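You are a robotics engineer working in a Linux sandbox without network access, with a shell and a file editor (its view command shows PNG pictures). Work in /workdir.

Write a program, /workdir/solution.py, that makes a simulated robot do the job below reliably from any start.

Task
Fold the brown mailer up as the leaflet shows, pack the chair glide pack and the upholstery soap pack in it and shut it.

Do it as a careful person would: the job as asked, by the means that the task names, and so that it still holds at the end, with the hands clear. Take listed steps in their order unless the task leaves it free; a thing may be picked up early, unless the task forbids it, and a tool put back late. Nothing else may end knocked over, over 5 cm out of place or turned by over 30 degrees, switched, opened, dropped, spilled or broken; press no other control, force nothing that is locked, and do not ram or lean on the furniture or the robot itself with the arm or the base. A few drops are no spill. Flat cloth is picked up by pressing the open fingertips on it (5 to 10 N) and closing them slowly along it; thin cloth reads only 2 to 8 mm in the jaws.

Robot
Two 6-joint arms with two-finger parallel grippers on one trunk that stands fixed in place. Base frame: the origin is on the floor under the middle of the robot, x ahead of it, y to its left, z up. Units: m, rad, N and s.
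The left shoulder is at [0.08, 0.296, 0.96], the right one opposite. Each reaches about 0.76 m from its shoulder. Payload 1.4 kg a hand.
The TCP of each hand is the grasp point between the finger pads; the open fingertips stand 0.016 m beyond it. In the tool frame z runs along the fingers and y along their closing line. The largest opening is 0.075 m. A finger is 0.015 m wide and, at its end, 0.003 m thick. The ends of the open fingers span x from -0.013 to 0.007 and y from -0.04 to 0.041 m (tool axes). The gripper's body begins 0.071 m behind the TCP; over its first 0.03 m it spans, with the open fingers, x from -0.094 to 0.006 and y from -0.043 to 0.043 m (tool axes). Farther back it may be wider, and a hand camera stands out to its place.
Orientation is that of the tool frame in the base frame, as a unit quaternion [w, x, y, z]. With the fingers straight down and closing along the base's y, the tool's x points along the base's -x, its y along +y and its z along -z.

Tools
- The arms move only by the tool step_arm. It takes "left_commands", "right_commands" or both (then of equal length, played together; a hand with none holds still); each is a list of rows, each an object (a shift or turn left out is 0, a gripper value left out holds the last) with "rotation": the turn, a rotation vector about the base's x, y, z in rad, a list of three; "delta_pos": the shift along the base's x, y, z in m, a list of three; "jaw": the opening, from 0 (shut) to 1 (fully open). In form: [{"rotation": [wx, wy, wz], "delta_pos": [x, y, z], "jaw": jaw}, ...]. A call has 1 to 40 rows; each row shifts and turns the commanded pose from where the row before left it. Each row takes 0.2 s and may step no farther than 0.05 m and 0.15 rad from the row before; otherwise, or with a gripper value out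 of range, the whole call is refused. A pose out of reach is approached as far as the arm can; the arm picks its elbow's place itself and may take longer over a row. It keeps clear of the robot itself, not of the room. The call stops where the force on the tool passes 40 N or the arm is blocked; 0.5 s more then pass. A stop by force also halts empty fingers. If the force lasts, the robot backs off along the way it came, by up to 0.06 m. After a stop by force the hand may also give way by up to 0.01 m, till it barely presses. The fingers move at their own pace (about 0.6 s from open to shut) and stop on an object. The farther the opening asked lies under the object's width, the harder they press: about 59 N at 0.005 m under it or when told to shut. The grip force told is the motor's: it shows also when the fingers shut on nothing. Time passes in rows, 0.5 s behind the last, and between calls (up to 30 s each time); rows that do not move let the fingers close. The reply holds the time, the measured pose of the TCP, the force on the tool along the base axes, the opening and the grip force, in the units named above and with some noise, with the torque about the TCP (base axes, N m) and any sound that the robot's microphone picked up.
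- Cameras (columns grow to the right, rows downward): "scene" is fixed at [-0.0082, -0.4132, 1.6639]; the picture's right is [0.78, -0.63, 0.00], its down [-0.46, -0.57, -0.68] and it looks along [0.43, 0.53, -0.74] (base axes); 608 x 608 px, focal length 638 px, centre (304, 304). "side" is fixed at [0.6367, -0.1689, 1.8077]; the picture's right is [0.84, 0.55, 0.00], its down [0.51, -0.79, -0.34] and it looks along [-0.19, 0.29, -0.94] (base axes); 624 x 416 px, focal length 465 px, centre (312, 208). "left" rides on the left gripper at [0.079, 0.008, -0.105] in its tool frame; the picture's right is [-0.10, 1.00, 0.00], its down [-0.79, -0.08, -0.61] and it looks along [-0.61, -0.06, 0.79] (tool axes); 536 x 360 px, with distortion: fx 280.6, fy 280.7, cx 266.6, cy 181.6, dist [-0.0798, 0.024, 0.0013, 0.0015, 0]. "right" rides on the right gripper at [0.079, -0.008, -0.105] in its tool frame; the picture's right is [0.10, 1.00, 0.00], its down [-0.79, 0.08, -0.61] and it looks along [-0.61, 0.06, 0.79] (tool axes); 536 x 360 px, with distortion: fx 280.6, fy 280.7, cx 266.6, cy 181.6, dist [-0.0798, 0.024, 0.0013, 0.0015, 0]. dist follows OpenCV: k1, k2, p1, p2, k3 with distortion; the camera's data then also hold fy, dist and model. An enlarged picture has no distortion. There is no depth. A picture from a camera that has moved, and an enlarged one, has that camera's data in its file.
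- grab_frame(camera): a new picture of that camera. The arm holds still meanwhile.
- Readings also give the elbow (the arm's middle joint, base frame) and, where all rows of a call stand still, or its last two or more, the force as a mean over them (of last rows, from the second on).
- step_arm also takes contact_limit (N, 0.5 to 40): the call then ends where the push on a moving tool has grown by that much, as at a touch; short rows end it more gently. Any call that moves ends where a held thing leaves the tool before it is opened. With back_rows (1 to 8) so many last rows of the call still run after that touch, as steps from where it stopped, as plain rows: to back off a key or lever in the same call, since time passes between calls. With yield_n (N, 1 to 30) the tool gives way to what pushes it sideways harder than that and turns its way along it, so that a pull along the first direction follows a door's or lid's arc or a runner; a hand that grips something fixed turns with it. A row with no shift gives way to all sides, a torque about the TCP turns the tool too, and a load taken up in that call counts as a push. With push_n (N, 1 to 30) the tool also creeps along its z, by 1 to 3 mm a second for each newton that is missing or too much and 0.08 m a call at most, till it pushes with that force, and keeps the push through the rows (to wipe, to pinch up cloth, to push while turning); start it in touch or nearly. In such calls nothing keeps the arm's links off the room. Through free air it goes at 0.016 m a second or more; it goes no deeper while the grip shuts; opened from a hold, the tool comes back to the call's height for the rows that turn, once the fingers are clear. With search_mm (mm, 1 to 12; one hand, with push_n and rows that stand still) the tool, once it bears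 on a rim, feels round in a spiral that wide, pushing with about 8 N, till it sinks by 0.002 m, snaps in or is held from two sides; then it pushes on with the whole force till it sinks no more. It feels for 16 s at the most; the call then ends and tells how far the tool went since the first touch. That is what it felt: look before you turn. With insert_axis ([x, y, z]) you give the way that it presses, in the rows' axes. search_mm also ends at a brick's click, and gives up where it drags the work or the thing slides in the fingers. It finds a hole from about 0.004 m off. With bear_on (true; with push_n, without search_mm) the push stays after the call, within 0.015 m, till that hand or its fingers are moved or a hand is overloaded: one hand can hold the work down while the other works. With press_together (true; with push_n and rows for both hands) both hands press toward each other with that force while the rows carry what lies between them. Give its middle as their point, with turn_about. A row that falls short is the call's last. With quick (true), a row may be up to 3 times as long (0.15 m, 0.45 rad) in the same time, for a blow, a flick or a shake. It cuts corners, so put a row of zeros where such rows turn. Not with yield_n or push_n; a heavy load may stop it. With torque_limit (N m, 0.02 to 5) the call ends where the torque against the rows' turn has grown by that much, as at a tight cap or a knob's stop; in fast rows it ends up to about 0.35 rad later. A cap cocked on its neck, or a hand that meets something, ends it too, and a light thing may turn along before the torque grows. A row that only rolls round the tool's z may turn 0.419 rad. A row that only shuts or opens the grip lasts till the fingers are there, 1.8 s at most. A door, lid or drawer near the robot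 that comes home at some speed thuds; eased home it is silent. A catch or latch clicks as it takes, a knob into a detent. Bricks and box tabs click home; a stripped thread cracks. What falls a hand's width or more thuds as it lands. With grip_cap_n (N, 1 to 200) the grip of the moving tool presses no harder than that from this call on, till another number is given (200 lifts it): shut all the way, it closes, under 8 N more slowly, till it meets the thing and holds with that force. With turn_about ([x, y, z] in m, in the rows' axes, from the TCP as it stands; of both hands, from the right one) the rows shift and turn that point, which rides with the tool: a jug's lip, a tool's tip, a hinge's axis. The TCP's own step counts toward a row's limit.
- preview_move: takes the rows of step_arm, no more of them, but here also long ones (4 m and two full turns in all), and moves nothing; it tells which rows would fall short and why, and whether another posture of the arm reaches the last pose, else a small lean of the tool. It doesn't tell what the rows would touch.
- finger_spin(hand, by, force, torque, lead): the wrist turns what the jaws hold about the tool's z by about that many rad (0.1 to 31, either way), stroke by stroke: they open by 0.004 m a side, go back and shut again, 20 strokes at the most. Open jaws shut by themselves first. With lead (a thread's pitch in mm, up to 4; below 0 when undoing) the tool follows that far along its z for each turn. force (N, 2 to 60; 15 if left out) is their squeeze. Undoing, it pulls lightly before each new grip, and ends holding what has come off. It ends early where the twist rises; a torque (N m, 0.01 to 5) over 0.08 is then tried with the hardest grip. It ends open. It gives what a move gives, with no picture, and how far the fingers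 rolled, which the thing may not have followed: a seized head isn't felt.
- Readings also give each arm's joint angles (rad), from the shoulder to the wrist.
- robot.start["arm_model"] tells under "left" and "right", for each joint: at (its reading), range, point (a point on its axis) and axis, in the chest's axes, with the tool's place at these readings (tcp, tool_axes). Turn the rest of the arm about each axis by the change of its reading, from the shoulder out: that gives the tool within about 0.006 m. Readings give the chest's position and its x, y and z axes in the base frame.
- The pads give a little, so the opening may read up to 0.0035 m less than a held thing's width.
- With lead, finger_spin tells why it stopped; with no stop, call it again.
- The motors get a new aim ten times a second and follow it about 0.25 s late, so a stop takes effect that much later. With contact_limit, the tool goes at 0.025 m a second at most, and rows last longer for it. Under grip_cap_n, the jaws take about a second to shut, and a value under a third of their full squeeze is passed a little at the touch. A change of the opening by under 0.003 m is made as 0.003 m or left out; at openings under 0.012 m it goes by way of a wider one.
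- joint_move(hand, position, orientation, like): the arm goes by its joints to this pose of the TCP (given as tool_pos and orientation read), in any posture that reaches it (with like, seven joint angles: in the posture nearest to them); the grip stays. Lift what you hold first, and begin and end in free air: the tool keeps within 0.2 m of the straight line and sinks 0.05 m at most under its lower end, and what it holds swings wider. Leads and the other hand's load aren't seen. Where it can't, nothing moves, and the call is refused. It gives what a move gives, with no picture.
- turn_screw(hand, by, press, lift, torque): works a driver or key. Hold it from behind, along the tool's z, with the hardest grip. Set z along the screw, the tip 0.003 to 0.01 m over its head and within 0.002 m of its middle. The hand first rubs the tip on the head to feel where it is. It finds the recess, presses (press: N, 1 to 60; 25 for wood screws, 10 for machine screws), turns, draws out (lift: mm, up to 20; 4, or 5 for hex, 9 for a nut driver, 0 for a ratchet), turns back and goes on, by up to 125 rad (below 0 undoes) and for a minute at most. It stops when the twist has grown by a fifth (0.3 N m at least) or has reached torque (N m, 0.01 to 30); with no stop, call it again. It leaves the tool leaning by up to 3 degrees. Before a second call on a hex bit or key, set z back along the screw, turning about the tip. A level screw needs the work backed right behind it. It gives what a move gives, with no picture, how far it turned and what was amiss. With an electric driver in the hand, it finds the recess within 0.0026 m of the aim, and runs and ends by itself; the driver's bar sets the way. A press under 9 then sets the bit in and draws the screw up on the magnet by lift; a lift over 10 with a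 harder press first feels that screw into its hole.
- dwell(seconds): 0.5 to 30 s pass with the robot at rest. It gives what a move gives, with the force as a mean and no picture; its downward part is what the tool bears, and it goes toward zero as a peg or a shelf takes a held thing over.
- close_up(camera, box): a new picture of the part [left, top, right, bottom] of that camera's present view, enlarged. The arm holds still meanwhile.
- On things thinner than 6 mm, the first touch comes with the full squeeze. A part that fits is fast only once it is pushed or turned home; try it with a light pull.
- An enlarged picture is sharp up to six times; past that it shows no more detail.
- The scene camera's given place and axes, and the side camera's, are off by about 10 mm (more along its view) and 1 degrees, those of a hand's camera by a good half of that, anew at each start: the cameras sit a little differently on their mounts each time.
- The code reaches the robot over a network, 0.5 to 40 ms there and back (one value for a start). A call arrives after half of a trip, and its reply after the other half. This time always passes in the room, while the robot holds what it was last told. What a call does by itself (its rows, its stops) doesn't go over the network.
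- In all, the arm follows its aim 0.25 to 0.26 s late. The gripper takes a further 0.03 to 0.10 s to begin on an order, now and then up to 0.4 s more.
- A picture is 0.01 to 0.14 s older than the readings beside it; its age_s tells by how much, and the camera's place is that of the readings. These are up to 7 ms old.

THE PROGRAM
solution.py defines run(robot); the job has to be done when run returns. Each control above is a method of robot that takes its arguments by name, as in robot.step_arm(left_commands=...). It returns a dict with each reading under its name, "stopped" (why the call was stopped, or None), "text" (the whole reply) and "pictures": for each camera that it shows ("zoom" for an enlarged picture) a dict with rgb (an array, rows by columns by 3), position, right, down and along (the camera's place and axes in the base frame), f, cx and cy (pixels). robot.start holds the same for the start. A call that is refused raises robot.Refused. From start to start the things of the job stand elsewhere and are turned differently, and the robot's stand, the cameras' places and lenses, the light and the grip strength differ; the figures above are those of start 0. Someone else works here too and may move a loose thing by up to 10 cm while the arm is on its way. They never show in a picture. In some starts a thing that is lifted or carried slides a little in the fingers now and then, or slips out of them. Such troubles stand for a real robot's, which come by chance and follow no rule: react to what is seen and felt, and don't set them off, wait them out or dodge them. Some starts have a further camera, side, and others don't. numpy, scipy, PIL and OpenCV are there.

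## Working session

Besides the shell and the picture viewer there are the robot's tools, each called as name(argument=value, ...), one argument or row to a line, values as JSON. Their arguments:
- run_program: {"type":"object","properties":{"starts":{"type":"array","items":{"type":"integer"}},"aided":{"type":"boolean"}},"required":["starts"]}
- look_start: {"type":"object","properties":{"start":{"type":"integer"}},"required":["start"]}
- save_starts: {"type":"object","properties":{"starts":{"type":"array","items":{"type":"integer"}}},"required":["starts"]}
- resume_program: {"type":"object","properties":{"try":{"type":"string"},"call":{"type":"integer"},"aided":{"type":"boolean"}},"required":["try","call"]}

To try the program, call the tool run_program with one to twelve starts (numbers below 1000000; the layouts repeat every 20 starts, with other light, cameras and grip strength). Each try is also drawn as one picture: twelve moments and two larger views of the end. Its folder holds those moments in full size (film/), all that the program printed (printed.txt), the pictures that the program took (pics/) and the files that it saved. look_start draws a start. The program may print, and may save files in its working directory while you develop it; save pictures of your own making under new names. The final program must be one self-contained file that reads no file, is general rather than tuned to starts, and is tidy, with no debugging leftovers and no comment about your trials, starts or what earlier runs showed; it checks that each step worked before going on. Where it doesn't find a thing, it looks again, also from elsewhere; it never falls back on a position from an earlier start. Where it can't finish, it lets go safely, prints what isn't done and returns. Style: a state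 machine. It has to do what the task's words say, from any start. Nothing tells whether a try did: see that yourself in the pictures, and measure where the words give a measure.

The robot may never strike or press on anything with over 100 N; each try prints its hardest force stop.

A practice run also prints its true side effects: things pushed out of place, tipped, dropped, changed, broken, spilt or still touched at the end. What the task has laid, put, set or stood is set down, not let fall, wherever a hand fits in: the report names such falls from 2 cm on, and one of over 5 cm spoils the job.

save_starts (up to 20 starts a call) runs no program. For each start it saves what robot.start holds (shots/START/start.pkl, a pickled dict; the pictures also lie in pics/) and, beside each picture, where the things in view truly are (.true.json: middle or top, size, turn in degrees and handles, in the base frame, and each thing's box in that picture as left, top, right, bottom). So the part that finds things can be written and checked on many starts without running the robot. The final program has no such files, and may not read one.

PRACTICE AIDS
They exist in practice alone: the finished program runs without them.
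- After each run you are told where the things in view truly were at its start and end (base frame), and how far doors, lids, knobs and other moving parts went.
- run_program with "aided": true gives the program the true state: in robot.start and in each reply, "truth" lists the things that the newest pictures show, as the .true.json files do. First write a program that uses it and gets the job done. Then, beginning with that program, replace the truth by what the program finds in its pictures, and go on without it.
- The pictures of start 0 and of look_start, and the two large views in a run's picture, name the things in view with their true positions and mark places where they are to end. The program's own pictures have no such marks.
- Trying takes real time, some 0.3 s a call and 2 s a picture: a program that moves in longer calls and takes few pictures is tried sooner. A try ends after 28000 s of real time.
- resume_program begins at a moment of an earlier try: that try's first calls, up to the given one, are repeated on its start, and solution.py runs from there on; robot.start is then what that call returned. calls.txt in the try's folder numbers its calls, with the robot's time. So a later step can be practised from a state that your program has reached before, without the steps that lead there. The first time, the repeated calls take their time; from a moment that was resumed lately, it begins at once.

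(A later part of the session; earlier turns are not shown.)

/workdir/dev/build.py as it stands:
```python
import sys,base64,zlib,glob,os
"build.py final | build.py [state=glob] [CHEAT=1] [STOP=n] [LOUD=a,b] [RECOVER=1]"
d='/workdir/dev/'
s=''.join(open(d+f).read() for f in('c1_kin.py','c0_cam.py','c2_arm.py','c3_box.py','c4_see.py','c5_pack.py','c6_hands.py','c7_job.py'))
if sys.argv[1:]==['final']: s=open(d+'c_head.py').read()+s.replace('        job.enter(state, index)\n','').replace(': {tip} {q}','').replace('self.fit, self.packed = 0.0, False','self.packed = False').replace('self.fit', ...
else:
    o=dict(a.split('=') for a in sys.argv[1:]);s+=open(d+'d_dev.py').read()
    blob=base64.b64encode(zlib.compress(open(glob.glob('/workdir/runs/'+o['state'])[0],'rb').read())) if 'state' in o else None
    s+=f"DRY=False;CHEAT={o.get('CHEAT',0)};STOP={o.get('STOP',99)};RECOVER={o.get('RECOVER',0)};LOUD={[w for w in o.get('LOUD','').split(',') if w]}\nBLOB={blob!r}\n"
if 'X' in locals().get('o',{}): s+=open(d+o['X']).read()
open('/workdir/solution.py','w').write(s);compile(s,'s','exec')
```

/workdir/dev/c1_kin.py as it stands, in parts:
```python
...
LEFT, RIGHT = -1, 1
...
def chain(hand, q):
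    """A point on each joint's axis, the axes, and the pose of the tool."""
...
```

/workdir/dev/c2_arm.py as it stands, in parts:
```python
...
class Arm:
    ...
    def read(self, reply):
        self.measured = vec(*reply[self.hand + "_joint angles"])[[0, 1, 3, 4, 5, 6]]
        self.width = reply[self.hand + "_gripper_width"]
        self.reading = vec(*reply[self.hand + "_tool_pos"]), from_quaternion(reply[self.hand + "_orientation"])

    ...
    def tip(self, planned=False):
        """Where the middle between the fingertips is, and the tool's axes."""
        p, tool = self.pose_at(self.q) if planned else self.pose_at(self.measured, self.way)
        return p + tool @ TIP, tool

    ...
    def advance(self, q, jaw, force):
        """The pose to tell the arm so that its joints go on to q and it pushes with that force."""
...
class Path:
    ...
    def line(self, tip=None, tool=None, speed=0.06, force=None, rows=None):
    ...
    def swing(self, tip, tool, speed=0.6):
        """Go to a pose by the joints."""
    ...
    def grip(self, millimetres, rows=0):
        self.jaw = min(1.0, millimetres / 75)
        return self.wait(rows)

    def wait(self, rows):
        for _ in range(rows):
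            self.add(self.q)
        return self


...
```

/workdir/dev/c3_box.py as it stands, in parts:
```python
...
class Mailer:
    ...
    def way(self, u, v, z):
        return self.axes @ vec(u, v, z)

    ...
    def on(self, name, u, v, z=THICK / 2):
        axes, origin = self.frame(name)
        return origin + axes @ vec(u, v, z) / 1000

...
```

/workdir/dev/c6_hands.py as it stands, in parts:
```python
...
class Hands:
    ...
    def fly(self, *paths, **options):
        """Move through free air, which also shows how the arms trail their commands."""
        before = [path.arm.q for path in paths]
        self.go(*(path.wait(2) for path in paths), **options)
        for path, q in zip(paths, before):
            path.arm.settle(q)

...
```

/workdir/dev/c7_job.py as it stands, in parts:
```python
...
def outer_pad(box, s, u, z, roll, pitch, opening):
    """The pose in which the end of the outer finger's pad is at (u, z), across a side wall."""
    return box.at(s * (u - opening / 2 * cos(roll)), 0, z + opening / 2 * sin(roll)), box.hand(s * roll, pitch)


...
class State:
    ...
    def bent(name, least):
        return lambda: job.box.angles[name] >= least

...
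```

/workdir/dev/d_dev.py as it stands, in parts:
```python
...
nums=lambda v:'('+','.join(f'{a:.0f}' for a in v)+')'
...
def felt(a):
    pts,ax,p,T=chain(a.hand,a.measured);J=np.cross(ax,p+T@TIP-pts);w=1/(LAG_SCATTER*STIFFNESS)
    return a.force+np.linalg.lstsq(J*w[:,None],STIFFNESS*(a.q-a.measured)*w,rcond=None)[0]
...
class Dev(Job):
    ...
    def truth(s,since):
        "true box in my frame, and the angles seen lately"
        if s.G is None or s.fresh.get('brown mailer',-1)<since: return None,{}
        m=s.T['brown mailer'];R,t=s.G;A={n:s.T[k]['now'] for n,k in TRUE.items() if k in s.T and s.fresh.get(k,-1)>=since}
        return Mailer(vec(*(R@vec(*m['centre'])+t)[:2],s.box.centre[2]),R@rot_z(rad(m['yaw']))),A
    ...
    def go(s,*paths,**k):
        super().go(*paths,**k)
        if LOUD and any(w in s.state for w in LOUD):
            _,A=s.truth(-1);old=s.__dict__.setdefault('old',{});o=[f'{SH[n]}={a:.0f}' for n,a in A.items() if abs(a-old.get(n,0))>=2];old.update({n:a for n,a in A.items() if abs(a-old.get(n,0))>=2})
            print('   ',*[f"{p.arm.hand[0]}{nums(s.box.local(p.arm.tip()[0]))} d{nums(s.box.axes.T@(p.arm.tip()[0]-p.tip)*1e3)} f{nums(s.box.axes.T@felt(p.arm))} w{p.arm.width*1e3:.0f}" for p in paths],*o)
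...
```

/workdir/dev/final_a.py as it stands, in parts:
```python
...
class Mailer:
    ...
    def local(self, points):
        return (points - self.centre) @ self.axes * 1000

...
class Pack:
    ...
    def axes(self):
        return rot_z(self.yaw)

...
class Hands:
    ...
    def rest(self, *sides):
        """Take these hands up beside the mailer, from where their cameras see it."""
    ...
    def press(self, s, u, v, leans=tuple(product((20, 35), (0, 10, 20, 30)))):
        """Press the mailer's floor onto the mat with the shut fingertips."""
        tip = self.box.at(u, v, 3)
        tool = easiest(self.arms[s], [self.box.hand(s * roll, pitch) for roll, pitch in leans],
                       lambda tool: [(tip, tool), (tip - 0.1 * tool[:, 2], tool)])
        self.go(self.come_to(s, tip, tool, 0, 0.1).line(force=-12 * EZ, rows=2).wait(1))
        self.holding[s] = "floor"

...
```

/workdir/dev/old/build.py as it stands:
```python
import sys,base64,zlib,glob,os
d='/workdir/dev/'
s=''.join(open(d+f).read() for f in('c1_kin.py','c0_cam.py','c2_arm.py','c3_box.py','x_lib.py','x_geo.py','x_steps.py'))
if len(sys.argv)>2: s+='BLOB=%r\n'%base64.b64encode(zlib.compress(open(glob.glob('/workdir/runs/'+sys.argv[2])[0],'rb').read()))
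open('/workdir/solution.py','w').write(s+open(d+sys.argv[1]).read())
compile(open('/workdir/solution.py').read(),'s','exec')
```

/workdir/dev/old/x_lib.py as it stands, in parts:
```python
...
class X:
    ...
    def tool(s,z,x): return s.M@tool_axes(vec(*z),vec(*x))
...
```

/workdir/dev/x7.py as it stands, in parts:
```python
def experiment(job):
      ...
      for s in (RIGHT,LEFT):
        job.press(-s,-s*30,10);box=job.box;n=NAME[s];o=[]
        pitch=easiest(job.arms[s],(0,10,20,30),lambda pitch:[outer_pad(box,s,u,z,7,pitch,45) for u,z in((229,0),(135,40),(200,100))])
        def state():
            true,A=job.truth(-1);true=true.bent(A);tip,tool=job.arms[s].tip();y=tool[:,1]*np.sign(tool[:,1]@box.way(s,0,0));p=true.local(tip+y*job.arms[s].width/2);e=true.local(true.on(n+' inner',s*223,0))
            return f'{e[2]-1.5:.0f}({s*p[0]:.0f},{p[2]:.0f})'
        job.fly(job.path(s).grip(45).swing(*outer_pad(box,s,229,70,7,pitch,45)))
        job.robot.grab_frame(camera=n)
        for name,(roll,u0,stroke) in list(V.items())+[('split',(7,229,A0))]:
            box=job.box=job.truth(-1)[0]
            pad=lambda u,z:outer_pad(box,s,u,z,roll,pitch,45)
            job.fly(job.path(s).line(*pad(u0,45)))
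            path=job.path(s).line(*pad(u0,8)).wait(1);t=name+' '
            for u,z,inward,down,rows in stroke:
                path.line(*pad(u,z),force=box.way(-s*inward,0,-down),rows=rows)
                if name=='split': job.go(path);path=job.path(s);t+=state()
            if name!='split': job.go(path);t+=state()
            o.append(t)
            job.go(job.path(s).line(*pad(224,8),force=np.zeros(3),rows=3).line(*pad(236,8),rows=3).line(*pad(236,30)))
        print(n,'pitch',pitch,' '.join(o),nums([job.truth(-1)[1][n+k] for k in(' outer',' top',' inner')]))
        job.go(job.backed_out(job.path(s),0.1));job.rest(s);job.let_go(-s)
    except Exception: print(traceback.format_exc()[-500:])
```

resume_program(
  try="121_start111",
  call=91,
  aided=true,
)

```text
start 111: the program ran to its end; ended at 376 s after 48 calls; force stops 0; side effects: mailer is still touched; picture: runs/125_start111/film.png
truly, at the start (base frame, m): brown mailer middle [0.389, 0.153, 0.741], turned -112.0 degrees; chair glide pack middle [0.614, -0.171, 0.749], turned -14.0 degrees; brown mailer inside top [0.392, 0.152, 0.743], turned -112.0 degrees; upholstery soap pack middle [0.597, -0.261, 0.749], turned -176.0 degrees; brown mailer front wall middle [0.307, 0.186, 0.741], turned to 0.0 degrees (shut 90.0, open 0.0); brown mailer right front ear middle [0.265, 0.079, 0.741], turned to -0.0 degrees (shut 90.0, open 0.0); brown mailer right outer wall middle [0.342, 0.037, 0.741], turned to -0.0 degrees (shut 90.0, open 0.0); brown mailer right wall top middle [0.329, 0.005, 0.741], turned to 0.0 degrees (shut 90.0, open 0.0); brown mailer left front ear middle [0.351, 0.292, 0.741], turned to -0.0 degrees (shut 90.0, open 0.0); brown mailer back wall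 middle [0.47, 0.121, 0.741], turned to -0.0 degrees (shut 90.0, open 0.0); brown mailer right inner wall middle [0.317, -0.027, 0.741], turned to 0.0 degrees (shut 90.0, open 0.0); brown mailer right back ear middle [0.426, 0.015, 0.741], turned to 0.0 degrees (shut 90.0, open 0.0); brown mailer left outer wall middle [0.435, 0.27, 0.741], turned to -0.0 degrees (shut 90.0, open 0.0); brown mailer left wall top middle [0.448, 0.302, 0.741], turned to 0.0 degrees (shut 90.0, open 0.0); brown mailer left back ear middle [0.512, 0.228, 0.741], turned to 0.0 degrees (shut 90.0, open 0.0); brown mailer left inner wall middle [0.46, 0.334, 0.741], turned to 0.0 degrees (shut 90.0, open 0.0)
truly, at the end (base frame, m): brown mailer middle [0.402, 0.138, 0.741], turned -94.0 degrees; chair glide pack middle [0.614, -0.171, 0.749], turned -14.0 degrees; brown mailer inside top [0.406, 0.137, 0.743], turned -94.0 degrees; upholstery soap pack middle [0.597, -0.261, 0.749], turned -176.0 degrees; brown mailer left inner wall middle [0.415, 0.331, 0.743], turned to 1.1 degrees (shut 90.0, open 0.0); brown mailer left wall top middle [0.413, 0.297, 0.742], turned to 1.0 degrees (shut 90.0, open 0.0); brown mailer back wall middle [0.49, 0.132, 0.741], turned to 0.0 degrees (shut 90.0, open 0.0); brown mailer right outer wall middle [0.394, 0.013, 0.742], turned to 0.0 degrees (shut 90.0, open 0.0); brown mailer front wall middle [0.315, 0.143, 0.742], turned to 0.2 degrees (shut 90.0, open 0.0); brown mailer left outer wall middle [0.41, 0.262, 0.742], turned to 0.3 degrees (shut 90.0, open 0.0); brown mailer right back ear middle [0.481, 0.017, 0.742], turned to 0.0 degrees (shut 90.0, open 0.0); brown mailer right wall top middle [0.392, -0.021, 0.744], turned to 47.7 degrees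 (shut 90.0, open 0.0); brown mailer right front ear middle [0.308, 0.029, 0.742], turned to 0.0 degrees (shut 90.0, open 0.0); brown mailer right inner wall middle [0.39, -0.043, 0.77], turned to 0.9 degrees (shut 90.0, open 0.0); brown mailer left front ear middle [0.323, 0.258, 0.742], turned to 0.0 degrees (shut 90.0, open 0.0); brown mailer left back ear middle [0.496, 0.247, 0.742], turned to 0.1 degrees (shut 90.0, open 0.0)
truly, parts that move: brown mailer front wall turns from 90 (shut) to 0 (open) degrees: 0 at the start, 0 to 0.2 on the way, 0.2 at the end; brown mailer right front ear turns from 90 (shut) to 0 (open) degrees: -0 at the start, -0 to -0 on the way, 0 at the end; brown mailer right outer wall turns from 90 (shut) to 0 (open) degrees: -0 at the start, -0 to 8.7 on the way, 0 at the end; brown mailer right wall top turns from 90 (shut) to 0 (open) degrees: 0 at the start, 0 to 50.3 on the way, 47.7 at the end; brown mailer left front ear turns from 90 (shut) to 0 (open) degrees: -0 at the start, -0 to -0 on the way, 0 at the end; brown mailer back wall turns from 90 (shut) to 0 (open) degrees: -0 at the start, -0 to -0 on the way, 0 at the end; brown mailer right inner wall turns from 90 (shut) to 0 (open) degrees: 0 at the start, -0.4 to 14.6 on the way, 0.9 at the end; brown mailer right back ear turns from 90 (shut) to 0 (open) degrees: 0 at the start, 0 to 0 on the way, 0 at the end
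  look33 281/333 moved(-1,-1)y0.4  | err(-1,-1)y0.4 rt:48 ri:1
A 22(221,23)r6[6.0, 4.1, 3.6] after 2(239,34)r5[0.0, 0.7, 0.8]
split 
  2(233,2)r5[0.0, 0.7, 0.8]
  2(223,1)r6[0.0, 0.7, 0.8]
  2(224,1)r6[0.0, 0.7, 0.8]
  2(222,1)r6[0.0, 0.7, 0.8]
  2(222,1)r6[0.0, 0.7, 0.8]
  24(220,24)r6[6.5, 4.5, 4.0] after 2(239,33)r5[-0.0, 0.9, 1.0]
r11 23(220,24)r11[5.9, 4.6, 4.1] after 2(239,34)r10[0.1, 0.9, 1.0]
A 23(220,23)r6[6.1, 4.3, 3.9] after 2(239,34)r5[-0.0, 0.8, 0.9]
r15 22(221,24)r15[5.7, 4.5, 4.1] after 2(237,33)r14[-0.0, 0.8, 0.9]
A 22(220,23)r6[6.1, 4.1, 3.7] after 2(238,33)r5[-0.0, 0.9, 1.0]
r0 -0(204,21)r2[0.0, -0.1, 0.1] after -0(237,33)r-2[0.0, -0.1, 0.1]
A 22(221,23)r7[5.4, 4.6, 4.2] after 2(236,33)r6[0.1, 0.9, 1.0]
r0 -0(205,21)r2[0.0, -0.1, 0.1] after -0(238,33)r-1[0.0, -0.1, 0.1]
r15 19(220,21)r16[4.7, 4.0, 3.7] after 3(235,32)r15[0.4, 1.0, 1.1]
r4 19(220,20)r4[5.1, 3.6, 3.2] after 2(237,31)r4[0.1, 0.9, 1.0]
r22 21(220,21)r23[5.1, 4.6, 4.2] after 3(236,31)r22[0.3, 1.0, 1.1]
```

```bash
cd /workdir/dev; cat > x9.py <<'E'

def experiment(job):
    r=job.robot.start;s=LEFT;n='left'
    for t in r.get('truth',[]): job.T[t['name']]=t;job.fresh[t['name']]=999
    for a in job.arms.values(): a.read(r)
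    a=job.arms[s];box=job.box=job.truth(-1)[0].bent(job.box.angles)
    def state():
        true,A=job.truth(-1);true=true.bent(A);tip,tool=job.arms[s].tip();y=tool[:,1]*np.sign(tool[:,1]@box.way(s,0,0));p=true.local(tip+y*job.arms[s].width/2);e=true.local(true.on(n+' inner',s*223,0))
        return f'{e[2]-1.5:.0f}({s*p[0]:.0f},{p[1]:.0f},{p[2]:.0f})r{np.degrees(np.arcsin(-y[2])):.0f}'+str([A[n+k] for k in(' outer',' top',' inner')])
    pad=lambda u,z:outer_pad(box,s,u,z,7,0,45)
    a.advance(*job.path(s).swing(*pad(229,70)).rows[-1]);print('at 92',state(),(a.q-a.measured))
    a.told=chain(a.hand,a.aim-a.q+a.measured)[2:]
    S=[(228, 0, 0, 2.5, 4), (223, 0, 4, 2, 5), (223, -1, 3, 7, 3), (222, -1, 6, 7, 2),(222, 0, 5, 1, 2), (221, 20, 4.2, 0, 2), (213, 46, 4.2, 0.4, 5), (206, 54, 5.2, 1.3, 10)]
    for cuts in((0,1,2,3,4,5),(1,),(3,),(5,),(6,)):
        path=job.path(s).line(*pad(229,8)).wait(1);t=''
        for k,(u,z,inward,down,rows) in enumerate(S[:cuts[-1]+1]):
            path.line(*pad(u,z),force=box.way(-s*inward,0,-down),rows=rows)
            if k in cuts: job.go(path);path=job.path(s);t+=f'\n  {k} '+state()
        job.go(job.path(s).line(*pad(224,8),force=np.zeros(3),rows=5).line(*pad(236,8),rows=3).line(*pad(229,70)))
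        job.rest(s);job.fly(job.path(s).grip(45).swing(*pad(229,70)))
        print(t,'after',state())
E
python3 build.py state='122_start111/105.state' X=x9.py
```

```text
(no output)
```

resume_program(
  try="121_start111",
  call=92,
  aided=true,
)

```text
start 111: the program ran to its end; ended at 330 s after 25 calls; force stops 0; side effects: mailer is still touched; picture: runs/126_start111/film.png
truly, at the start (base frame, m): brown mailer middle [0.389, 0.153, 0.741], turned -112.0 degrees; chair glide pack middle [0.614, -0.171, 0.749], turned -14.0 degrees; brown mailer inside top [0.392, 0.152, 0.743], turned -112.0 degrees; upholstery soap pack middle [0.597, -0.261, 0.749], turned -176.0 degrees; brown mailer front wall middle [0.307, 0.186, 0.741], turned to 0.0 degrees (shut 90.0, open 0.0); brown mailer right front ear middle [0.265, 0.079, 0.741], turned to -0.0 degrees (shut 90.0, open 0.0); brown mailer right outer wall middle [0.342, 0.037, 0.741], turned to -0.0 degrees (shut 90.0, open 0.0); brown mailer right wall top middle [0.329, 0.005, 0.741], turned to 0.0 degrees (shut 90.0, open 0.0); brown mailer left front ear middle [0.351, 0.292, 0.741], turned to -0.0 degrees (shut 90.0, open 0.0); brown mailer back wall middle [0.47, 0.121, 0.741], turned to -0.0 degrees (shut 90.0, open 0.0); brown mailer right inner wall middle [0.317, -0.027, 0.741], turned to 0.0 degrees (shut 90.0, open 0.0); brown mailer right back ear middle [0.426, 0.015, 0.741], turned to 0.0 degrees (shut 90.0, open 0.0); brown mailer left outer wall middle [0.435, 0.27, 0.741], turned to -0.0 degrees (shut 90.0, open 0.0); brown mailer left wall top middle [0.448, 0.302, 0.741], turned to 0.0 degrees (shut 90.0, open 0.0); brown mailer left back ear middle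 [0.512, 0.228, 0.741], turned to 0.0 degrees (shut 90.0, open 0.0); brown mailer left inner wall middle [0.46, 0.334, 0.741], turned to 0.0 degrees (shut 90.0, open 0.0)
truly, at the end (base frame, m): brown mailer middle [0.402, 0.138, 0.741], turned -94.0 degrees; chair glide pack middle [0.614, -0.171, 0.749], turned -14.0 degrees; brown mailer inside top [0.406, 0.137, 0.743], turned -94.0 degrees; upholstery soap pack middle [0.597, -0.261, 0.749], turned -176.0 degrees; brown mailer left inner wall middle [0.415, 0.331, 0.744], turned to 1.3 degrees (shut 90.0, open 0.0); brown mailer back wall middle [0.49, 0.132, 0.741], turned to 0.0 degrees (shut 90.0, open 0.0); brown mailer right outer wall middle [0.394, 0.013, 0.742], turned to 0.1 degrees (shut 90.0, open 0.0); brown mailer left wall top middle [0.413, 0.297, 0.742], turned to 1.2 degrees (shut 90.0, open 0.0); brown mailer front wall middle [0.315, 0.143, 0.742], turned to 0.2 degrees (shut 90.0, open 0.0); brown mailer right back ear middle [0.481, 0.017, 0.742], turned to 0.0 degrees (shut 90.0, open 0.0); brown mailer left outer wall middle [0.41, 0.262, 0.742], turned to 0.7 degrees (shut 90.0, open 0.0); brown mailer right wall top middle [0.392, -0.021, 0.744], turned to 47.7 degrees (shut 90.0, open 0.0); brown mailer right front ear middle [0.308, 0.029, 0.742], turned to 0.0 degrees (shut 90.0, open 0.0); brown mailer right inner wall middle [0.39, -0.043, 0.77], turned to 1.0 degrees (shut 90.0, open 0.0); brown mailer left back ear middle [0.496, 0.247, 0.742], turned to 0.1 degrees (shut 90.0, open 0.0); brown mailer left front ear middle [0.323, 0.258, 0.742], turned to 0.0 degrees (shut 90.0, open 0.0)
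truly, parts that move: brown mailer front wall turns from 90 (shut) to 0 (open) degrees: 0 at the start, 0 to 0.2 on the way, 0.2 at the end; brown mailer right front ear turns from 90 (shut) to 0 (open) degrees: -0 at the start, -0 to -0 on the way, 0 at the end; brown mailer right outer wall turns from 90 (shut) to 0 (open) degrees: -0 at the start, -0 to 0.1 on the way, 0.1 at the end; brown mailer right wall top turns from 90 (shut) to 0 (open) degrees: 0 at the start, 0 to 47.7 on the way, 47.7 at the end; brown mailer left front ear turns from 90 (shut) to 0 (open) degrees: -0 at the start, -0 to -0 on the way, 0 at the end; brown mailer back wall turns from 90 (shut) to 0 (open) degrees: -0 at the start, -0 to -0 on the way, 0 at the end; brown mailer right inner wall turns from 90 (shut) to 0 (open) degrees: 0 at the start, 0 to 1 on the way, 1 at the end; brown mailer right back ear turns from 90 (shut) to 0 (open) degrees: 0 at the start, 0 to 0 on the way, 0 at the end
at 92 0(229,-3,70)r8[0.8, -0.8, -0.8] [ 0.003  0.003 -0.009 -0.     0.006 -0.002]

  0 -0(208,-0,4)r7[0.0, -0.1, 0.1]
  1 -0(195,1,4)r8[0.0, -0.1, 0.1]
  2 -0(193,1,3)r8[-0.0, -0.1, 0.1]
  3 -0(192,1,3)r8[-0.0, -0.1, 0.1]
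  4 -0(184,0,5)r9[0.0, -0.1, 0.1]
  5 -0(178,-4,21)r11[0.0, -0.1, 0.1] after -0(231,1,71)r7[0.0, -0.1, 0.1]

  1 -0(225,0,1)r7[0.0, -0.1, 0.1] after 1(232,2,69)r7[0.4, -0.1, 0.1]

  3 1(226,-0,0)r6[0.4, -0.1, 0.1] after 1(230,1,69)r7[0.4, -0.1, 0.1]

  5 17(221,-2,18)r7[4.8, 3.1, 2.7] after 4(231,0,70)r7[0.6, 1.2, 1.2]

  6 46(212,-1,43)r7[11.4, 10.3, 9.5] after 4(231,2,69)r7[0.7, 1.2, 1.3]
```

```bash
cd /workdir/dev; python3 - <<'E'
s=open('x7.py').read()
a=s.index("    V={");b=s.index("    try:\n      for s")
s=s[:a]+'''    H=lambda f:A0[:3]+[(222,-1,f,7,2),(222,0,f,1,2),(222,0,f,1,3),(221,20,f-2,0,2)]
    S=lambda f:[(228,0,0,2.5,4),(223,0,f,2,5),(223,-1,f-1,5,3),(223,0,f,1,2),(222,20,f,0,3)]
    A1=A0[:5]+[(221,20,4.2,0,2)]
    flat=('-',(0,229,A1))
    V=[('H8',(7,229,H(8))),('A15',(15,229,A1)),flat,('H11',(7,229,H(11))),('S3r15',(15,229,S(3))),flat,('H11',(7,229,H(11))),('S4r22',(22,229,S(4))),flat,('H11',(7,229,H(11))),('A',(7,229,A1)),flat,('H8r15',(15,229,H(8))),flat,('H8r22',(22,229,H(8))),flat,('S2r22',(22,229,S(2)))]
'''+s[b:]
s=s.replace("in list(V.items())+[('split',(7,229,A0))]:","in V:")
s=s.replace("            o.append(t)\n","").replace("        print(n,'pitch'","            o.append('|' if name=='-' else t.split('(')[0]+'/%.1f'%job.truth(-1)[1][n+' top'])\n        print(n,'pitch'")
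open('x7.py','w').write(s)
E
python3 build.py STOP=3 X=x7.py
```

```text
(no output)
```

run_program(
  starts=[111,102,67,110],
  aided=true,
)

```text
start 111: the program ran to its end; ended at 519 s after 181 calls; force stops 0; side effects: none; picture: runs/127_start111/film.png
truly, at the start (base frame, m): brown mailer middle [0.389, 0.153, 0.741], turned -112.0 degrees; chair glide pack middle [0.614, -0.171, 0.749], turned -14.0 degrees; brown mailer inside top [0.392, 0.152, 0.743], turned -112.0 degrees; upholstery soap pack middle [0.597, -0.261, 0.749], turned -176.0 degrees; brown mailer front wall middle [0.307, 0.186, 0.741], turned to 0.0 degrees (shut 90.0, open 0.0); brown mailer right front ear middle [0.265, 0.079, 0.741], turned to -0.0 degrees (shut 90.0, open 0.0); brown mailer right outer wall middle [0.342, 0.037, 0.741], turned to -0.0 degrees (shut 90.0, open 0.0); brown mailer right wall top middle [0.329, 0.005, 0.741], turned to 0.0 degrees (shut 90.0, open 0.0); brown mailer left front ear middle [0.351, 0.292, 0.741], turned to -0.0 degrees (shut 90.0, open 0.0); brown mailer back wall middle [0.47, 0.121, 0.741], turned to -0.0 degrees (shut 90.0, open 0.0); brown mailer right inner wall middle [0.317, -0.027, 0.741], turned to 0.0 degrees (shut 90.0, open 0.0); brown mailer right back ear middle [0.426, 0.015, 0.741], turned to 0.0 degrees (shut 90.0, open 0.0); brown mailer left outer wall middle [0.435, 0.27, 0.741], turned to -0.0 degrees (shut 90.0, open 0.0); brown mailer left wall top middle [0.448, 0.302, 0.741], turned to 0.0 degrees (shut 90.0, open 0.0); brown mailer left back ear middle [0.512, 0.228, 0.741], turned to 0.0 degrees (shut 90.0, open 0.0); brown mailer left inner wall middle [0.46, 0.334, 0.741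], turned to 0.0 degrees (shut 90.0, open 0.0)
truly, at the end (base frame, m): brown mailer middle [0.399, 0.166, 0.741], turned -93.0 degrees; chair glide pack middle [0.614, -0.171, 0.749], turned -14.0 degrees; brown mailer inside top [0.403, 0.166, 0.743], turned -93.0 degrees; upholstery soap pack middle [0.597, -0.261, 0.749], turned -176.0 degrees; brown mailer right inner wall middle [0.387, -0.027, 0.742], turned to 0.1 degrees (shut 90.0, open 0.0); brown mailer left inner wall middle [0.411, 0.36, 0.743], turned to 0.9 degrees (shut 90.0, open 0.0); brown mailer right wall top middle [0.39, 0.007, 0.742], turned to -0.1 degrees (shut 90.0, open 0.0); brown mailer left wall top middle [0.409, 0.326, 0.742], turned to 0.7 degrees (shut 90.0, open 0.0); brown mailer right outer wall middle [0.392, 0.042, 0.742], turned to 0.5 degrees (shut 90.0, open 0.0); brown mailer left outer wall middle [0.407, 0.291, 0.742], turned to 0.0 degrees (shut 90.0, open 0.0); brown mailer right front ear middle [0.306, 0.057, 0.742], turned to 0.1 degrees (shut 90.0, open 0.0); brown mailer left front ear middle [0.32, 0.286, 0.742], turned to 0.0 degrees (shut 90.0, open 0.0); brown mailer right back ear middle [0.479, 0.046, 0.742], turned to 0.3 degrees (shut 90.0, open 0.0); brown mailer left back ear middle [0.493, 0.276, 0.742], turned to 0.1 degrees (shut 90.0, open 0.0); teal lint roller middle [0.5, 0.505, 0.832], turned -90.0 degrees; white tray middle [0.385, -0.185, 0.752], turned -90.0 degrees
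truly, parts that move: brown mailer front wall turns from 90 (shut) to 0 (open) degrees: 0 at the start, 0 to 0.2 on the way, 0.2 at the end; brown mailer right front ear turns from 90 (shut) to 0 (open) degrees: -0 at the start, -0 to 0.1 on the way, 0.1 at the end; brown mailer right outer wall turns from 90 (shut) to 0 (open) degrees: -0 at the start, -0 to 6 on the way, 0.5 at the end; brown mailer right wall top turns from 90 (shut) to 0 (open) degrees: 0 at the start, -0.2 to 5.9 on the way, -0.1 at the end; brown mailer left front ear turns from 90 (shut) to 0 (open) degrees: -0 at the start, -0 to -0 on the way, 0 at the end; brown mailer back wall turns from 90 (shut) to 0 (open) degrees: -0 at the start, -0 to -0 on the way, 0 at the end; brown mailer right inner wall turns from 90 (shut) to 0 (open) degrees: 0 at the start, 0 to 5.8 on the way, 0.1 at the end; brown mailer right back ear turns from 90 (shut) to 0 (open) degrees: 0 at the start, 0 to 0.3 on the way, 0.3 at the end
right pitch 0 H8 18/1.1 A15 20/1.1 | H11 19/1.1 S3r15 21/1.1 | H11 18/1.1 S4r22 21/1.1 | H11 19/1.1 A 20/1.0 | H8r15 17/1.1 | H8r22 17/1.1 | S2r22 -0/-0.2 (0,-0,0)
left pitch 0 H8 19/1.1 A15 22/1.2 | H11 19/1.3 S3r15 21/1.2 | H11 20/1.1 S4r22 22/1.2 | H11 20/1.2 A 24/1.2 | H8r15 19/1.1 | H8r22 20/0.0 | S2r22 18/0.7 (0,1,1)

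start 102: the program ran to its end; ended at 510 s after 180 calls; force stops 0; side effects: none; picture: runs/127_start102/film.png
truly, at the start (base frame, m): brown mailer middle [0.246, 0.178, 0.741], turned -94.0 degrees; chair glide pack middle [0.518, -0.243, 0.749], turned -131.0 degrees; brown mailer inside top [0.25, 0.178, 0.743], turned -94.0 degrees; upholstery soap pack middle [0.508, -0.078, 0.749], turned 26.0 degrees; brown mailer back wall middle [0.334, 0.171, 0.741], turned to -0.0 degrees (shut 90.0, open 0.0); brown mailer right back ear middle [0.324, 0.057, 0.741], turned to 0.0 degrees (shut 90.0, open 0.0); brown mailer right outer wall middle [0.237, 0.053, 0.741], turned to -0.0 degrees (shut 90.0, open 0.0); brown mailer lid middle [0.42, 0.165, 0.741], turned to -0.0 degrees (shut 90.0, open 0.0); brown mailer right lid wing middle [0.413, 0.06, 0.741], turned to 0.0 degrees (shut 90.0, open 0.0); brown mailer left back ear middle [0.341, 0.286, 0.741], turned to 0.0 degrees (shut 90.0, open 0.0); brown mailer right wall top middle [0.234, 0.018, 0.741], turned to 0.0 degrees (shut 90.0, open 0.0); brown mailer front wall middle [0.159, 0.185, 0.741], turned to 0.0 degrees (shut 90.0, open 0.0); brown mailer left outer wall middle [0.256, 0.303, 0.741], turned to -0.0 degrees (shut 90.0, open 0.0); brown mailer right front ear middle [0.151, 0.07, 0.741], turned to -0.0 degrees (shut 90.0, open 0.0); brown mailer left lid wing middle [0.429, 0.27, 0.741], turned to 0.0 degrees (shut 90.0, open 0.0); brown mailer right inner wall middle [0.232, -0.016, 0.741], turned to 0.0 degrees (shut 90.0, open 0.0)
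truly, at the end (base frame, m): brown mailer middle [0.302, 0.176, 0.741], turned -91.0 degrees; chair glide pack middle [0.518, -0.243, 0.749], turned -131.0 degrees; brown mailer inside top [0.306, 0.176, 0.743], turned -91.0 degrees; upholstery soap pack middle [0.508, -0.078, 0.749], turned 26.0 degrees; brown mailer right inner wall middle [0.299, -0.018, 0.742], turned to 0.1 degrees (shut 90.0, open 0.0); brown mailer left inner wall middle [0.306, 0.37, 0.742], turned to 0.8 degrees (shut 90.0, open 0.0); brown mailer right wall top middle [0.299, 0.016, 0.742], turned to -0.1 degrees (shut 90.0, open 0.0); brown mailer left wall top middle [0.305, 0.336, 0.742], turned to 0.7 degrees (shut 90.0, open 0.0); brown mailer right outer wall middle [0.3, 0.051, 0.742], turned to 0.6 degrees (shut 90.0, open 0.0); brown mailer left outer wall middle [0.305, 0.301, 0.742], turned to 0.0 degrees (shut 90.0, open 0.0); brown mailer right back ear middle [0.387, 0.06, 0.742], turned to 0.2 degrees (shut 90.0, open 0.0); teal lint roller middle [0.396, 0.513, 0.832], turned -90.0 degrees; brown mailer left back ear middle [0.391, 0.289, 0.742], turned to 0.0 degrees (shut 90.0, open 0.0); brown mailer left front ear middle [0.218, 0.293, 0.742], turned to 0.0 degrees (shut 90.0, open 0.0); brown mailer right front ear middle [0.214, 0.063, 0.742], turned to -0.0 degrees (shut 90.0, open 0.0); white tray middle [0.285, -0.185, 0.752], turned -90.0 degrees
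truly, parts that move: brown mailer back wall turns from 90 (shut) to 0 (open) degrees: -0 at the start, -0 to -0 on the way, 0 at the end; brown mailer right back ear turns from 90 (shut) to 0 (open) degrees: 0 at the start, 0 to 0.3 on the way, 0.2 at the end; brown mailer right outer wall turns from 90 (shut) to 0 (open) degrees: -0 at the start, -0 to 5.7 on the way, 0.6 at the end; brown mailer lid turns from 90 (shut) to 0 (open) degrees: -0 at the start, -0 to -0 on the way, -0 at the end; brown mailer right lid wing turns from 90 (shut) to 0 (open) degrees: 0 at the start, 0 to 0 on the way, 0 at the end; brown mailer left back ear turns from 90 (shut) to 0 (open) degrees: 0 at the start, 0 to 0.1 on the way, 0 at the end; brown mailer right wall top turns from 90 (shut) to 0 (open) degrees: 0 at the start, -0.2 to 6.7 on the way, -0.1 at the end; brown mailer front wall turns from 90 (shut) to 0 (open) degrees: 0 at the start, 0 to 0.2 on the way, 0.2 at the end
right pitch 0 H8 18/1.0 A15 20/1.1 | H11 18/1.1 S3r15 20/1.1 | H11 17/1.1 S4r22 21/1.1 | H11 19/1.0 A 21/1.1 | H8r15 17/1.1 | H8r22 16/1.2 | S2r22 -0/-0.1 (0,-0,0)
left pitch 0 H8 18/1.2 A15 22/1.3 | H11 19/1.1 S3r15 21/1.3 | H11 20/1.1 S4r22 22/1.2 | H11 18/1.0 A 22/1.2 | H8r15 19/1.2 | H8r22 18/1.0 | S2r22 17/0.7 (0,1,1)

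start 67: the program ran to its end; ended at 517 s after 180 calls; force stops 0; side effects: none; picture: runs/127_start67/film.png
truly, at the start (base frame, m): brown mailer middle [0.466, 0.191, 0.741], turned -80.0 degrees; chair glide pack middle [0.639, -0.245, 0.749], turned 55.0 degrees; brown mailer inside top [0.47, 0.191, 0.743], turned -80.0 degrees; upholstery soap pack middle [0.63, -0.115, 0.749], turned 68.0 degrees; green cloth middle [0.403, 0.527, 0.763], its own corners [[0.314, 0.554, 0.742], [0.399, 0.488, 0.741], [0.333, 0.481, 0.747], [0.495, 0.652, 0.745]], 22% lying open; brown mailer left inner wall middle [0.433, 0.382, 0.741], turned to 0.0 degrees (shut 90.0, open 0.0); sticky roll middle [0.55, 0.555, 0.79], turned -90.0 degrees; teal lint roller middle [0.55, 0.455, 0.832], turned -90.0 degrees; brown mailer left wall top middle [0.439, 0.348, 0.741], turned to 0.0 degrees (shut 90.0, open 0.0); brown mailer left front ear middle [0.361, 0.289, 0.741], turned to -0.0 degrees (shut 90.0, open 0.0); brown mailer left outer wall middle [0.445, 0.314, 0.741], turned to -0.0 degrees (shut 90.0, open 0.0); clear cover middle [0.635, 0.525, 0.8], turned -90.0 degrees; white tray middle [0.435, -0.235, 0.752], turned -90.0 degrees; brown mailer left back ear middle [0.532, 0.318, 0.741], turned to 0.0 degrees (shut 90.0, open 0.0); click-on cap middle [0.64, 0.435, 0.746], turned -90.0 degrees; brown mailer front wall middle [0.379, 0.176, 0.741], turned to 0.0 degrees (shut 90.0, open 0.0)
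truly, at the end (base frame, m): brown mailer middle [0.444, 0.12, 0.741], turned -88.0 degrees; chair glide pack middle [0.639, -0.245, 0.749], turned 55.0 degrees; brown mailer inside top [0.448, 0.12, 0.743], turned -88.0 degrees; upholstery soap pack middle [0.63, -0.115, 0.749], turned 68.0 degrees; brown mailer right inner wall middle [0.452, -0.074, 0.742], turned to -0.0 degrees (shut 90.0, open 0.0); brown mailer left inner wall middle [0.436, 0.314, 0.744], turned to 1.3 degrees (shut 90.0, open 0.0); brown mailer right wall top middle [0.451, -0.04, 0.742], turned to -0.1 degrees (shut 90.0, open 0.0); brown mailer left wall top middle [0.437, 0.28, 0.742], turned to 1.2 degrees (shut 90.0, open 0.0); brown mailer right outer wall middle [0.449, -0.005, 0.742], turned to 0.6 degrees (shut 90.0, open 0.0); brown mailer left outer wall middle [0.439, 0.245, 0.742], turned to 0.5 degrees (shut 90.0, open 0.0); brown mailer right front ear middle [0.362, 0.002, 0.742], turned to 0.2 degrees (shut 90.0, open 0.0); brown mailer left front ear middle [0.353, 0.231, 0.742], turned to 0.0 degrees (shut 90.0, open 0.0); brown mailer left back ear middle [0.526, 0.239, 0.742], turned to 0.1 degrees (shut 90.0, open 0.0); brown mailer right back ear middle [0.535, 0.009, 0.742], turned to 0.2 degrees (shut 90.0, open 0.0); white tray middle [0.435, -0.235, 0.752], turned -90.0 degrees; teal lint roller middle [0.55, 0.456, 0.832], turned -90.0 degrees
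truly, parts that move: brown mailer left inner wall turns from 90 (shut) to 0 (open) degrees: 0 at the start, 0 to 5.9 on the way, 1.3 at the end; brown mailer left wall top turns from 90 (shut) to 0 (open) degrees: 0 at the start, -0.2 to 6.1 on the way, 1.2 at the end; brown mailer left front ear turns from 90 (shut) to 0 (open) degrees: -0 at the start, -0 to -0 on the way, 0 at the end; brown mailer left outer wall turns from 90 (shut) to 0 (open) degrees: -0 at the start, -0 to 5 on the way, 0.5 at the end; brown mailer left back ear turns from 90 (shut) to 0 (open) degrees: 0 at the start, 0 to 0.1 on the way, 0.1 at the end; brown mailer front wall turns from 90 (shut) to 0 (open) degrees: 0 at the start, 0 to 0.2 on the way, 0.2 at the end; brown mailer right inner wall turns from 90 (shut) to 0 (open) degrees: 0 at the start, 0 to 5.2 on the way, -0 at the end; brown mailer back wall turns from 90 (shut) to 0 (open) degrees: -0 at the start, -0 to -0 on the way, 0 at the end
right pitch 0 H8 18/0.7 A15 17/1.0 | H11 17/0.6 S3r15 18/1.0 | H11 16/0.9 S4r22 19/1.0 | H11 16/0.8 A 16/1.1 | H8r15 15/1.0 | H8r22 18/1.0 | S2r22 -0/-0.2 (0,-0,0)
left pitch 0 H8 16/1.0 A15 19/1.2 | H11 16/1.0 S3r15 17/1.2 | H11 18/1.2 S4r22 20/1.1 | H11 16/1.0 A 21/1.2 | H8r15 17/1.1 | H8r22 18/1.1 | S2r22 15/1.2 (1,1,1)

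start 110: the program ran to its end; ended at 424 s after 149 calls; force stops 0; side effects: mailer is still touched; lint stem is still touched; picture: runs/127_start110/film.png
truly, at the start (base frame, m): brown mailer middle [0.357, 0.26, 0.741], turned -91.0 degrees; chair glide pack middle [0.608, -0.143, 0.749], turned 125.0 degrees; brown mailer inside top [0.361, 0.26, 0.743], turned -91.0 degrees; upholstery soap pack middle [0.599, -0.032, 0.749], turned 128.0 degrees; brown mailer front wall middle [0.269, 0.261, 0.741], turned to 0.0 degrees (shut 90.0, open 0.0); brown mailer left front ear middle [0.271, 0.376, 0.741], turned to -0.0 degrees (shut 90.0, open 0.0); brown mailer right front ear middle [0.269, 0.146, 0.741], turned to -0.0 degrees (shut 90.0, open 0.0); brown mailer left outer wall middle [0.358, 0.385, 0.741], turned to -0.0 degrees (shut 90.0, open 0.0); brown mailer right outer wall middle [0.355, 0.135, 0.741], turned to -0.0 degrees (shut 90.0, open 0.0); brown mailer back wall middle [0.445, 0.259, 0.741], turned to -0.0 degrees (shut 90.0, open 0.0); brown mailer left wall top middle [0.358, 0.42, 0.741], turned to 0.0 degrees (shut 90.0, open 0.0); brown mailer right wall top middle [0.355, 0.1, 0.741], turned to 0.0 degrees (shut 90.0, open 0.0); brown mailer left back ear middle [0.444, 0.374, 0.741], turned to 0.0 degrees (shut 90.0, open 0.0); brown mailer right back ear middle [0.442, 0.144, 0.741], turned to 0.0 degrees (shut 90.0, open 0.0); brown mailer left inner wall middle [0.359, 0.454, 0.741], turned to 0.0 degrees (shut 90.0, open 0.0); brown mailer right inner wall middle [0.355, 0.066, 0.741], turned to 0.0 degrees (shut 90.0, open 0.0)
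truly, at the end (base frame, m): brown mailer middle [0.405, 0.276, 0.741], turned -91.0 degrees; chair glide pack middle [0.608, -0.143, 0.749], turned 125.0 degrees; brown mailer inside top [0.409, 0.276, 0.743], turned -91.0 degrees; upholstery soap pack middle [0.599, -0.032, 0.749], turned 128.0 degrees; brown mailer left inner wall middle [0.407, 0.47, 0.744], turned to 1.2 degrees (shut 90.0, open 0.0); brown mailer left wall top middle [0.407, 0.436, 0.742], turned to 1.1 degrees (shut 90.0, open 0.0); brown mailer right outer wall middle [0.403, 0.151, 0.742], turned to 0.4 degrees (shut 90.0, open 0.0); brown mailer back wall middle [0.493, 0.275, 0.742], turned to 0.0 degrees (shut 90.0, open 0.0); brown mailer front wall middle [0.317, 0.277, 0.742], turned to 0.1 degrees (shut 90.0, open 0.0); brown mailer left outer wall middle [0.406, 0.401, 0.742], turned to 0.5 degrees (shut 90.0, open 0.0); brown mailer right back ear middle [0.49, 0.16, 0.742], turned to 0.2 degrees (shut 90.0, open 0.0); brown mailer right front ear middle [0.317, 0.163, 0.742], turned to 0.0 degrees (shut 90.0, open 0.0); brown mailer right wall top middle [0.403, 0.117, 0.742], turned to 0.8 degrees (shut 90.0, open 0.0); teal lint roller middle [0.496, 0.61, 0.833], turned -90.0 degrees; brown mailer left back ear middle [0.493, 0.39, 0.742], turned to 0.0 degrees (shut 90.0, open 0.0); brown mailer right inner wall middle [0.403, 0.082, 0.743], turned to 0.9 degrees (shut 90.0, open 0.0)
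truly, parts that move: brown mailer front wall turns from 90 (shut) to 0 (open) degrees: 0 at the start, 0 to 0.1 on the way, 0.1 at the end; brown mailer left front ear turns from 90 (shut) to 0 (open) degrees: -0 at the start, -0 to -0 on the way, 0 at the end; brown mailer right front ear turns from 90 (shut) to 0 (open) degrees: -0 at the start, -0 to -0 on the way, 0 at the end; brown mailer left outer wall turns from 90 (shut) to 0 (open) degrees: -0 at the start, -0 to 6 on the way, 0.5 at the end; brown mailer right outer wall turns from 90 (shut) to 0 (open) degrees: -0 at the start, -0 to 3.8 on the way, 0.4 at the end; brown mailer back wall turns from 90 (shut) to 0 (open) degrees: -0 at the start, -0 to -0 on the way, 0 at the end; brown mailer left wall top turns from 90 (shut) to 0 (open) degrees: 0 at the start, -0.2 to 7.4 on the way, 1.1 at the end; brown mailer right wall top turns from 90 (shut) to 0 (open) degrees: 0 at the start, -0.2 to 2.5 on the way, 0.8 at the end
right pitch 30 H8 8/1.2 A15 12/1.3 | H11 8/0.8 S3r15 13/1.3 | H11 9/1.3 S4r22 14/1.3 | H11 12/1.2 A 13/1.2 | H8r15 7/1.0 | H8r22 7/0.9 | S2r22 12/1.0 (0,1,1)
  stop stopped in row 10 (left hand): the arm was blocked (forearm on something outside); the commanded pose is now the measured one
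                ~~~~~~^^^^^^
  File "solution.py", line 2166, in go
    super().go(*paths,**k)
    ~~~~~~~~~~^^^^^^^^^^^^
  File "solution.py", line 1098, in go
    reply = play(self.robot, self.arms.values(), *paths, **options)
  File "solution.py", line 549, in play
    raise Stopped("a motion was stopped: " + reply["stopped"])
<run_path>.Stopped: a motion was stopped: stopped in row 10 (left hand): the arm was blocked (forearm on something outside); the commanded pose is now the measured one
```

```bash
cd /workdir/dev; cat > x9.py <<'E'

def experiment(job):
    r=job.robot.start;s=LEFT;n='left'
    for t in r.get('truth',[]): job.T[t['name']]=t;job.fresh[t['name']]=999
    a=job.arms[s];box=job.box
    def state():
        true,A=job.truth(-1);true=true.bent(A);tip,tool=job.arms[s].tip();y=tool[:,1]*np.sign(tool[:,1]@box.way(s,0,0));p=true.local(tip+y*job.arms[s].width/2);e=true.local(true.on(n+' inner',s*223,0))
        return f'{e[2]-1.5:.0f}({s*p[0]:.0f},{p[1]:.0f},{p[2]:.0f})r{np.degrees(np.arcsin(-y[2])):.0f}'+str([A[n+k] for k in(' outer',' top',' inner')])+nums(box.axes.T@felt(a))
    pad=lambda u,z:outer_pad(box,s,u,z,7,0,45)
    job.press(-s,-s*30,10);job.fly(job.path(s).grip(45).swing(*pad(229,70)));print(state())
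    S=[(228, 0, 0, 2.5, 4), (223, 0, 4, 2, 5), (223, -1, 3, 7, 3), (222, -1, 6, 7, 2),(222, 0, 5, 1, 2), (221, 20, 4.2, 0, 2), (213, 46, 4.2, 0.4, 5), (206, 54, 5.2, 1.3, 10),(198, 55, 6.5, 2.2, 16)]
    cuts=CUTS
    path=job.path(s).line(*pad(229,8)).wait(1);t=''
    for k,(u,z,inward,down,rows) in enumerate(S[:cuts[-1]+1]):
        path.line(*pad(u,z),force=box.way(-s*inward,0,-down),rows=rows)
        if k in cuts: job.go(path);path=job.path(s);print(k,state())
E
cp x9.py x9a.py; echo "CUTS=(5,6,7)" >> x9a.py; python3 build.py state='122_start111/96.state' X=x9a.py
```

```text
(no output)
```

resume_program(
  try="122_start111",
  call=96,
  aided=true,
)

```text
start 111: the program ran to its end; ended at 291 s after 6 calls; force stops 0; side effects: mailer is still touched; picture: runs/128_start111/film.png
truly, at the start (base frame, m): brown mailer middle [0.389, 0.153, 0.741], turned -112.0 degrees; chair glide pack middle [0.614, -0.171, 0.749], turned -14.0 degrees; brown mailer inside top [0.392, 0.152, 0.743], turned -112.0 degrees; upholstery soap pack middle [0.597, -0.261, 0.749], turned -176.0 degrees; brown mailer front wall middle [0.307, 0.186, 0.741], turned to 0.0 degrees (shut 90.0, open 0.0); brown mailer right front ear middle [0.265, 0.079, 0.741], turned to -0.0 degrees (shut 90.0, open 0.0); brown mailer right outer wall middle [0.342, 0.037, 0.741], turned to -0.0 degrees (shut 90.0, open 0.0); brown mailer right wall top middle [0.329, 0.005, 0.741], turned to 0.0 degrees (shut 90.0, open 0.0); brown mailer left front ear middle [0.351, 0.292, 0.741], turned to -0.0 degrees (shut 90.0, open 0.0); brown mailer back wall middle [0.47, 0.121, 0.741], turned to -0.0 degrees (shut 90.0, open 0.0); brown mailer right inner wall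 middle [0.317, -0.027, 0.741], turned to 0.0 degrees (shut 90.0, open 0.0); brown mailer right back ear middle [0.426, 0.015, 0.741], turned to 0.0 degrees (shut 90.0, open 0.0); brown mailer left outer wall middle [0.435, 0.27, 0.741], turned to -0.0 degrees (shut 90.0, open 0.0); brown mailer left wall top middle [0.448, 0.302, 0.741], turned to 0.0 degrees (shut 90.0, open 0.0); brown mailer left back ear middle [0.512, 0.228, 0.741], turned to 0.0 degrees (shut 90.0, open 0.0); brown mailer left inner wall middle [0.46, 0.334, 0.741], turned to 0.0 degrees (shut 90.0, open 0.0)
truly, at the end (base frame, m): brown mailer middle [0.403, 0.14, 0.741], turned -93.0 degrees; chair glide pack middle [0.614, -0.171, 0.749], turned -14.0 degrees; brown mailer inside top [0.407, 0.14, 0.743], turned -93.0 degrees; upholstery soap pack middle [0.597, -0.261, 0.749], turned -176.0 degrees; brown mailer left wall top middle [0.412, 0.299, 0.742], turned to -0.8 degrees (shut 90.0, open 0.0); brown mailer left inner wall middle [0.414, 0.334, 0.742], turned to -0.8 degrees (shut 90.0, open 0.0); brown mailer left outer wall middle [0.41, 0.265, 0.742], turned to 0.8 degrees (shut 90.0, open 0.0); brown mailer back wall middle [0.491, 0.135, 0.742], turned to 0.0 degrees (shut 90.0, open 0.0); brown mailer right outer wall middle [0.395, 0.015, 0.742], turned to 0.0 degrees (shut 90.0, open 0.0); brown mailer front wall middle [0.315, 0.145, 0.742], turned to 0.1 degrees (shut 90.0, open 0.0); brown mailer right back ear middle [0.482, 0.02, 0.742], turned to 0.0 degrees (shut 90.0, open 0.0); brown mailer left front ear middle [0.323, 0.26, 0.742], turned to 0.0 degrees (shut 90.0, open 0.0); brown mailer left back ear middle [0.496, 0.249, 0.742], turned to 0.1 degrees (shut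 90.0, open 0.0); brown mailer right wall top middle [0.393, -0.019, 0.744], turned to 48.0 degrees (shut 90.0, open 0.0); brown mailer right front ear middle [0.309, 0.03, 0.742], turned to 0.0 degrees (shut 90.0, open 0.0); brown mailer right inner wall middle [0.392, -0.041, 0.77], turned to 1.1 degrees (shut 90.0, open 0.0)
truly, parts that move: brown mailer front wall turns from 90 (shut) to 0 (open) degrees: 0 at the start, 0 to 0.1 on the way, 0.1 at the end; brown mailer right front ear turns from 90 (shut) to 0 (open) degrees: -0 at the start, -0 to -0 on the way, 0 at the end; brown mailer right outer wall turns from 90 (shut) to 0 (open) degrees: -0 at the start, -0 to 8.9 on the way, 0 at the end; brown mailer right wall top turns from 90 (shut) to 0 (open) degrees: 0 at the start, -0.3 to 50.7 on the way, 48 at the end; brown mailer left front ear turns from 90 (shut) to 0 (open) degrees: -0 at the start, -0 to -0 on the way, 0 at the end; brown mailer back wall turns from 90 (shut) to 0 (open) degrees: -0 at the start, -0 to -0 on the way, 0 at the end; brown mailer right inner wall turns from 90 (shut) to 0 (open) degrees: 0 at the start, -0.2 to 14.6 on the way, 1.1 at the end; brown mailer right back ear turns from 90 (shut) to 0 (open) degrees: 0 at the start, 0 to 0 on the way, 0 at the end
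0(229,-2,70)r7[0.0, 0.2, -0.0](0,0,0)
5 17(221,-2,18)r6[4.4, 3.2, 2.8](4,0,1)
6 43(213,-3,44)r7[10.0, 10.3, 9.6](4,1,0)
7 0(180,-1,53)r11[0.8, -0.8, -0.8](0,0,0)
```

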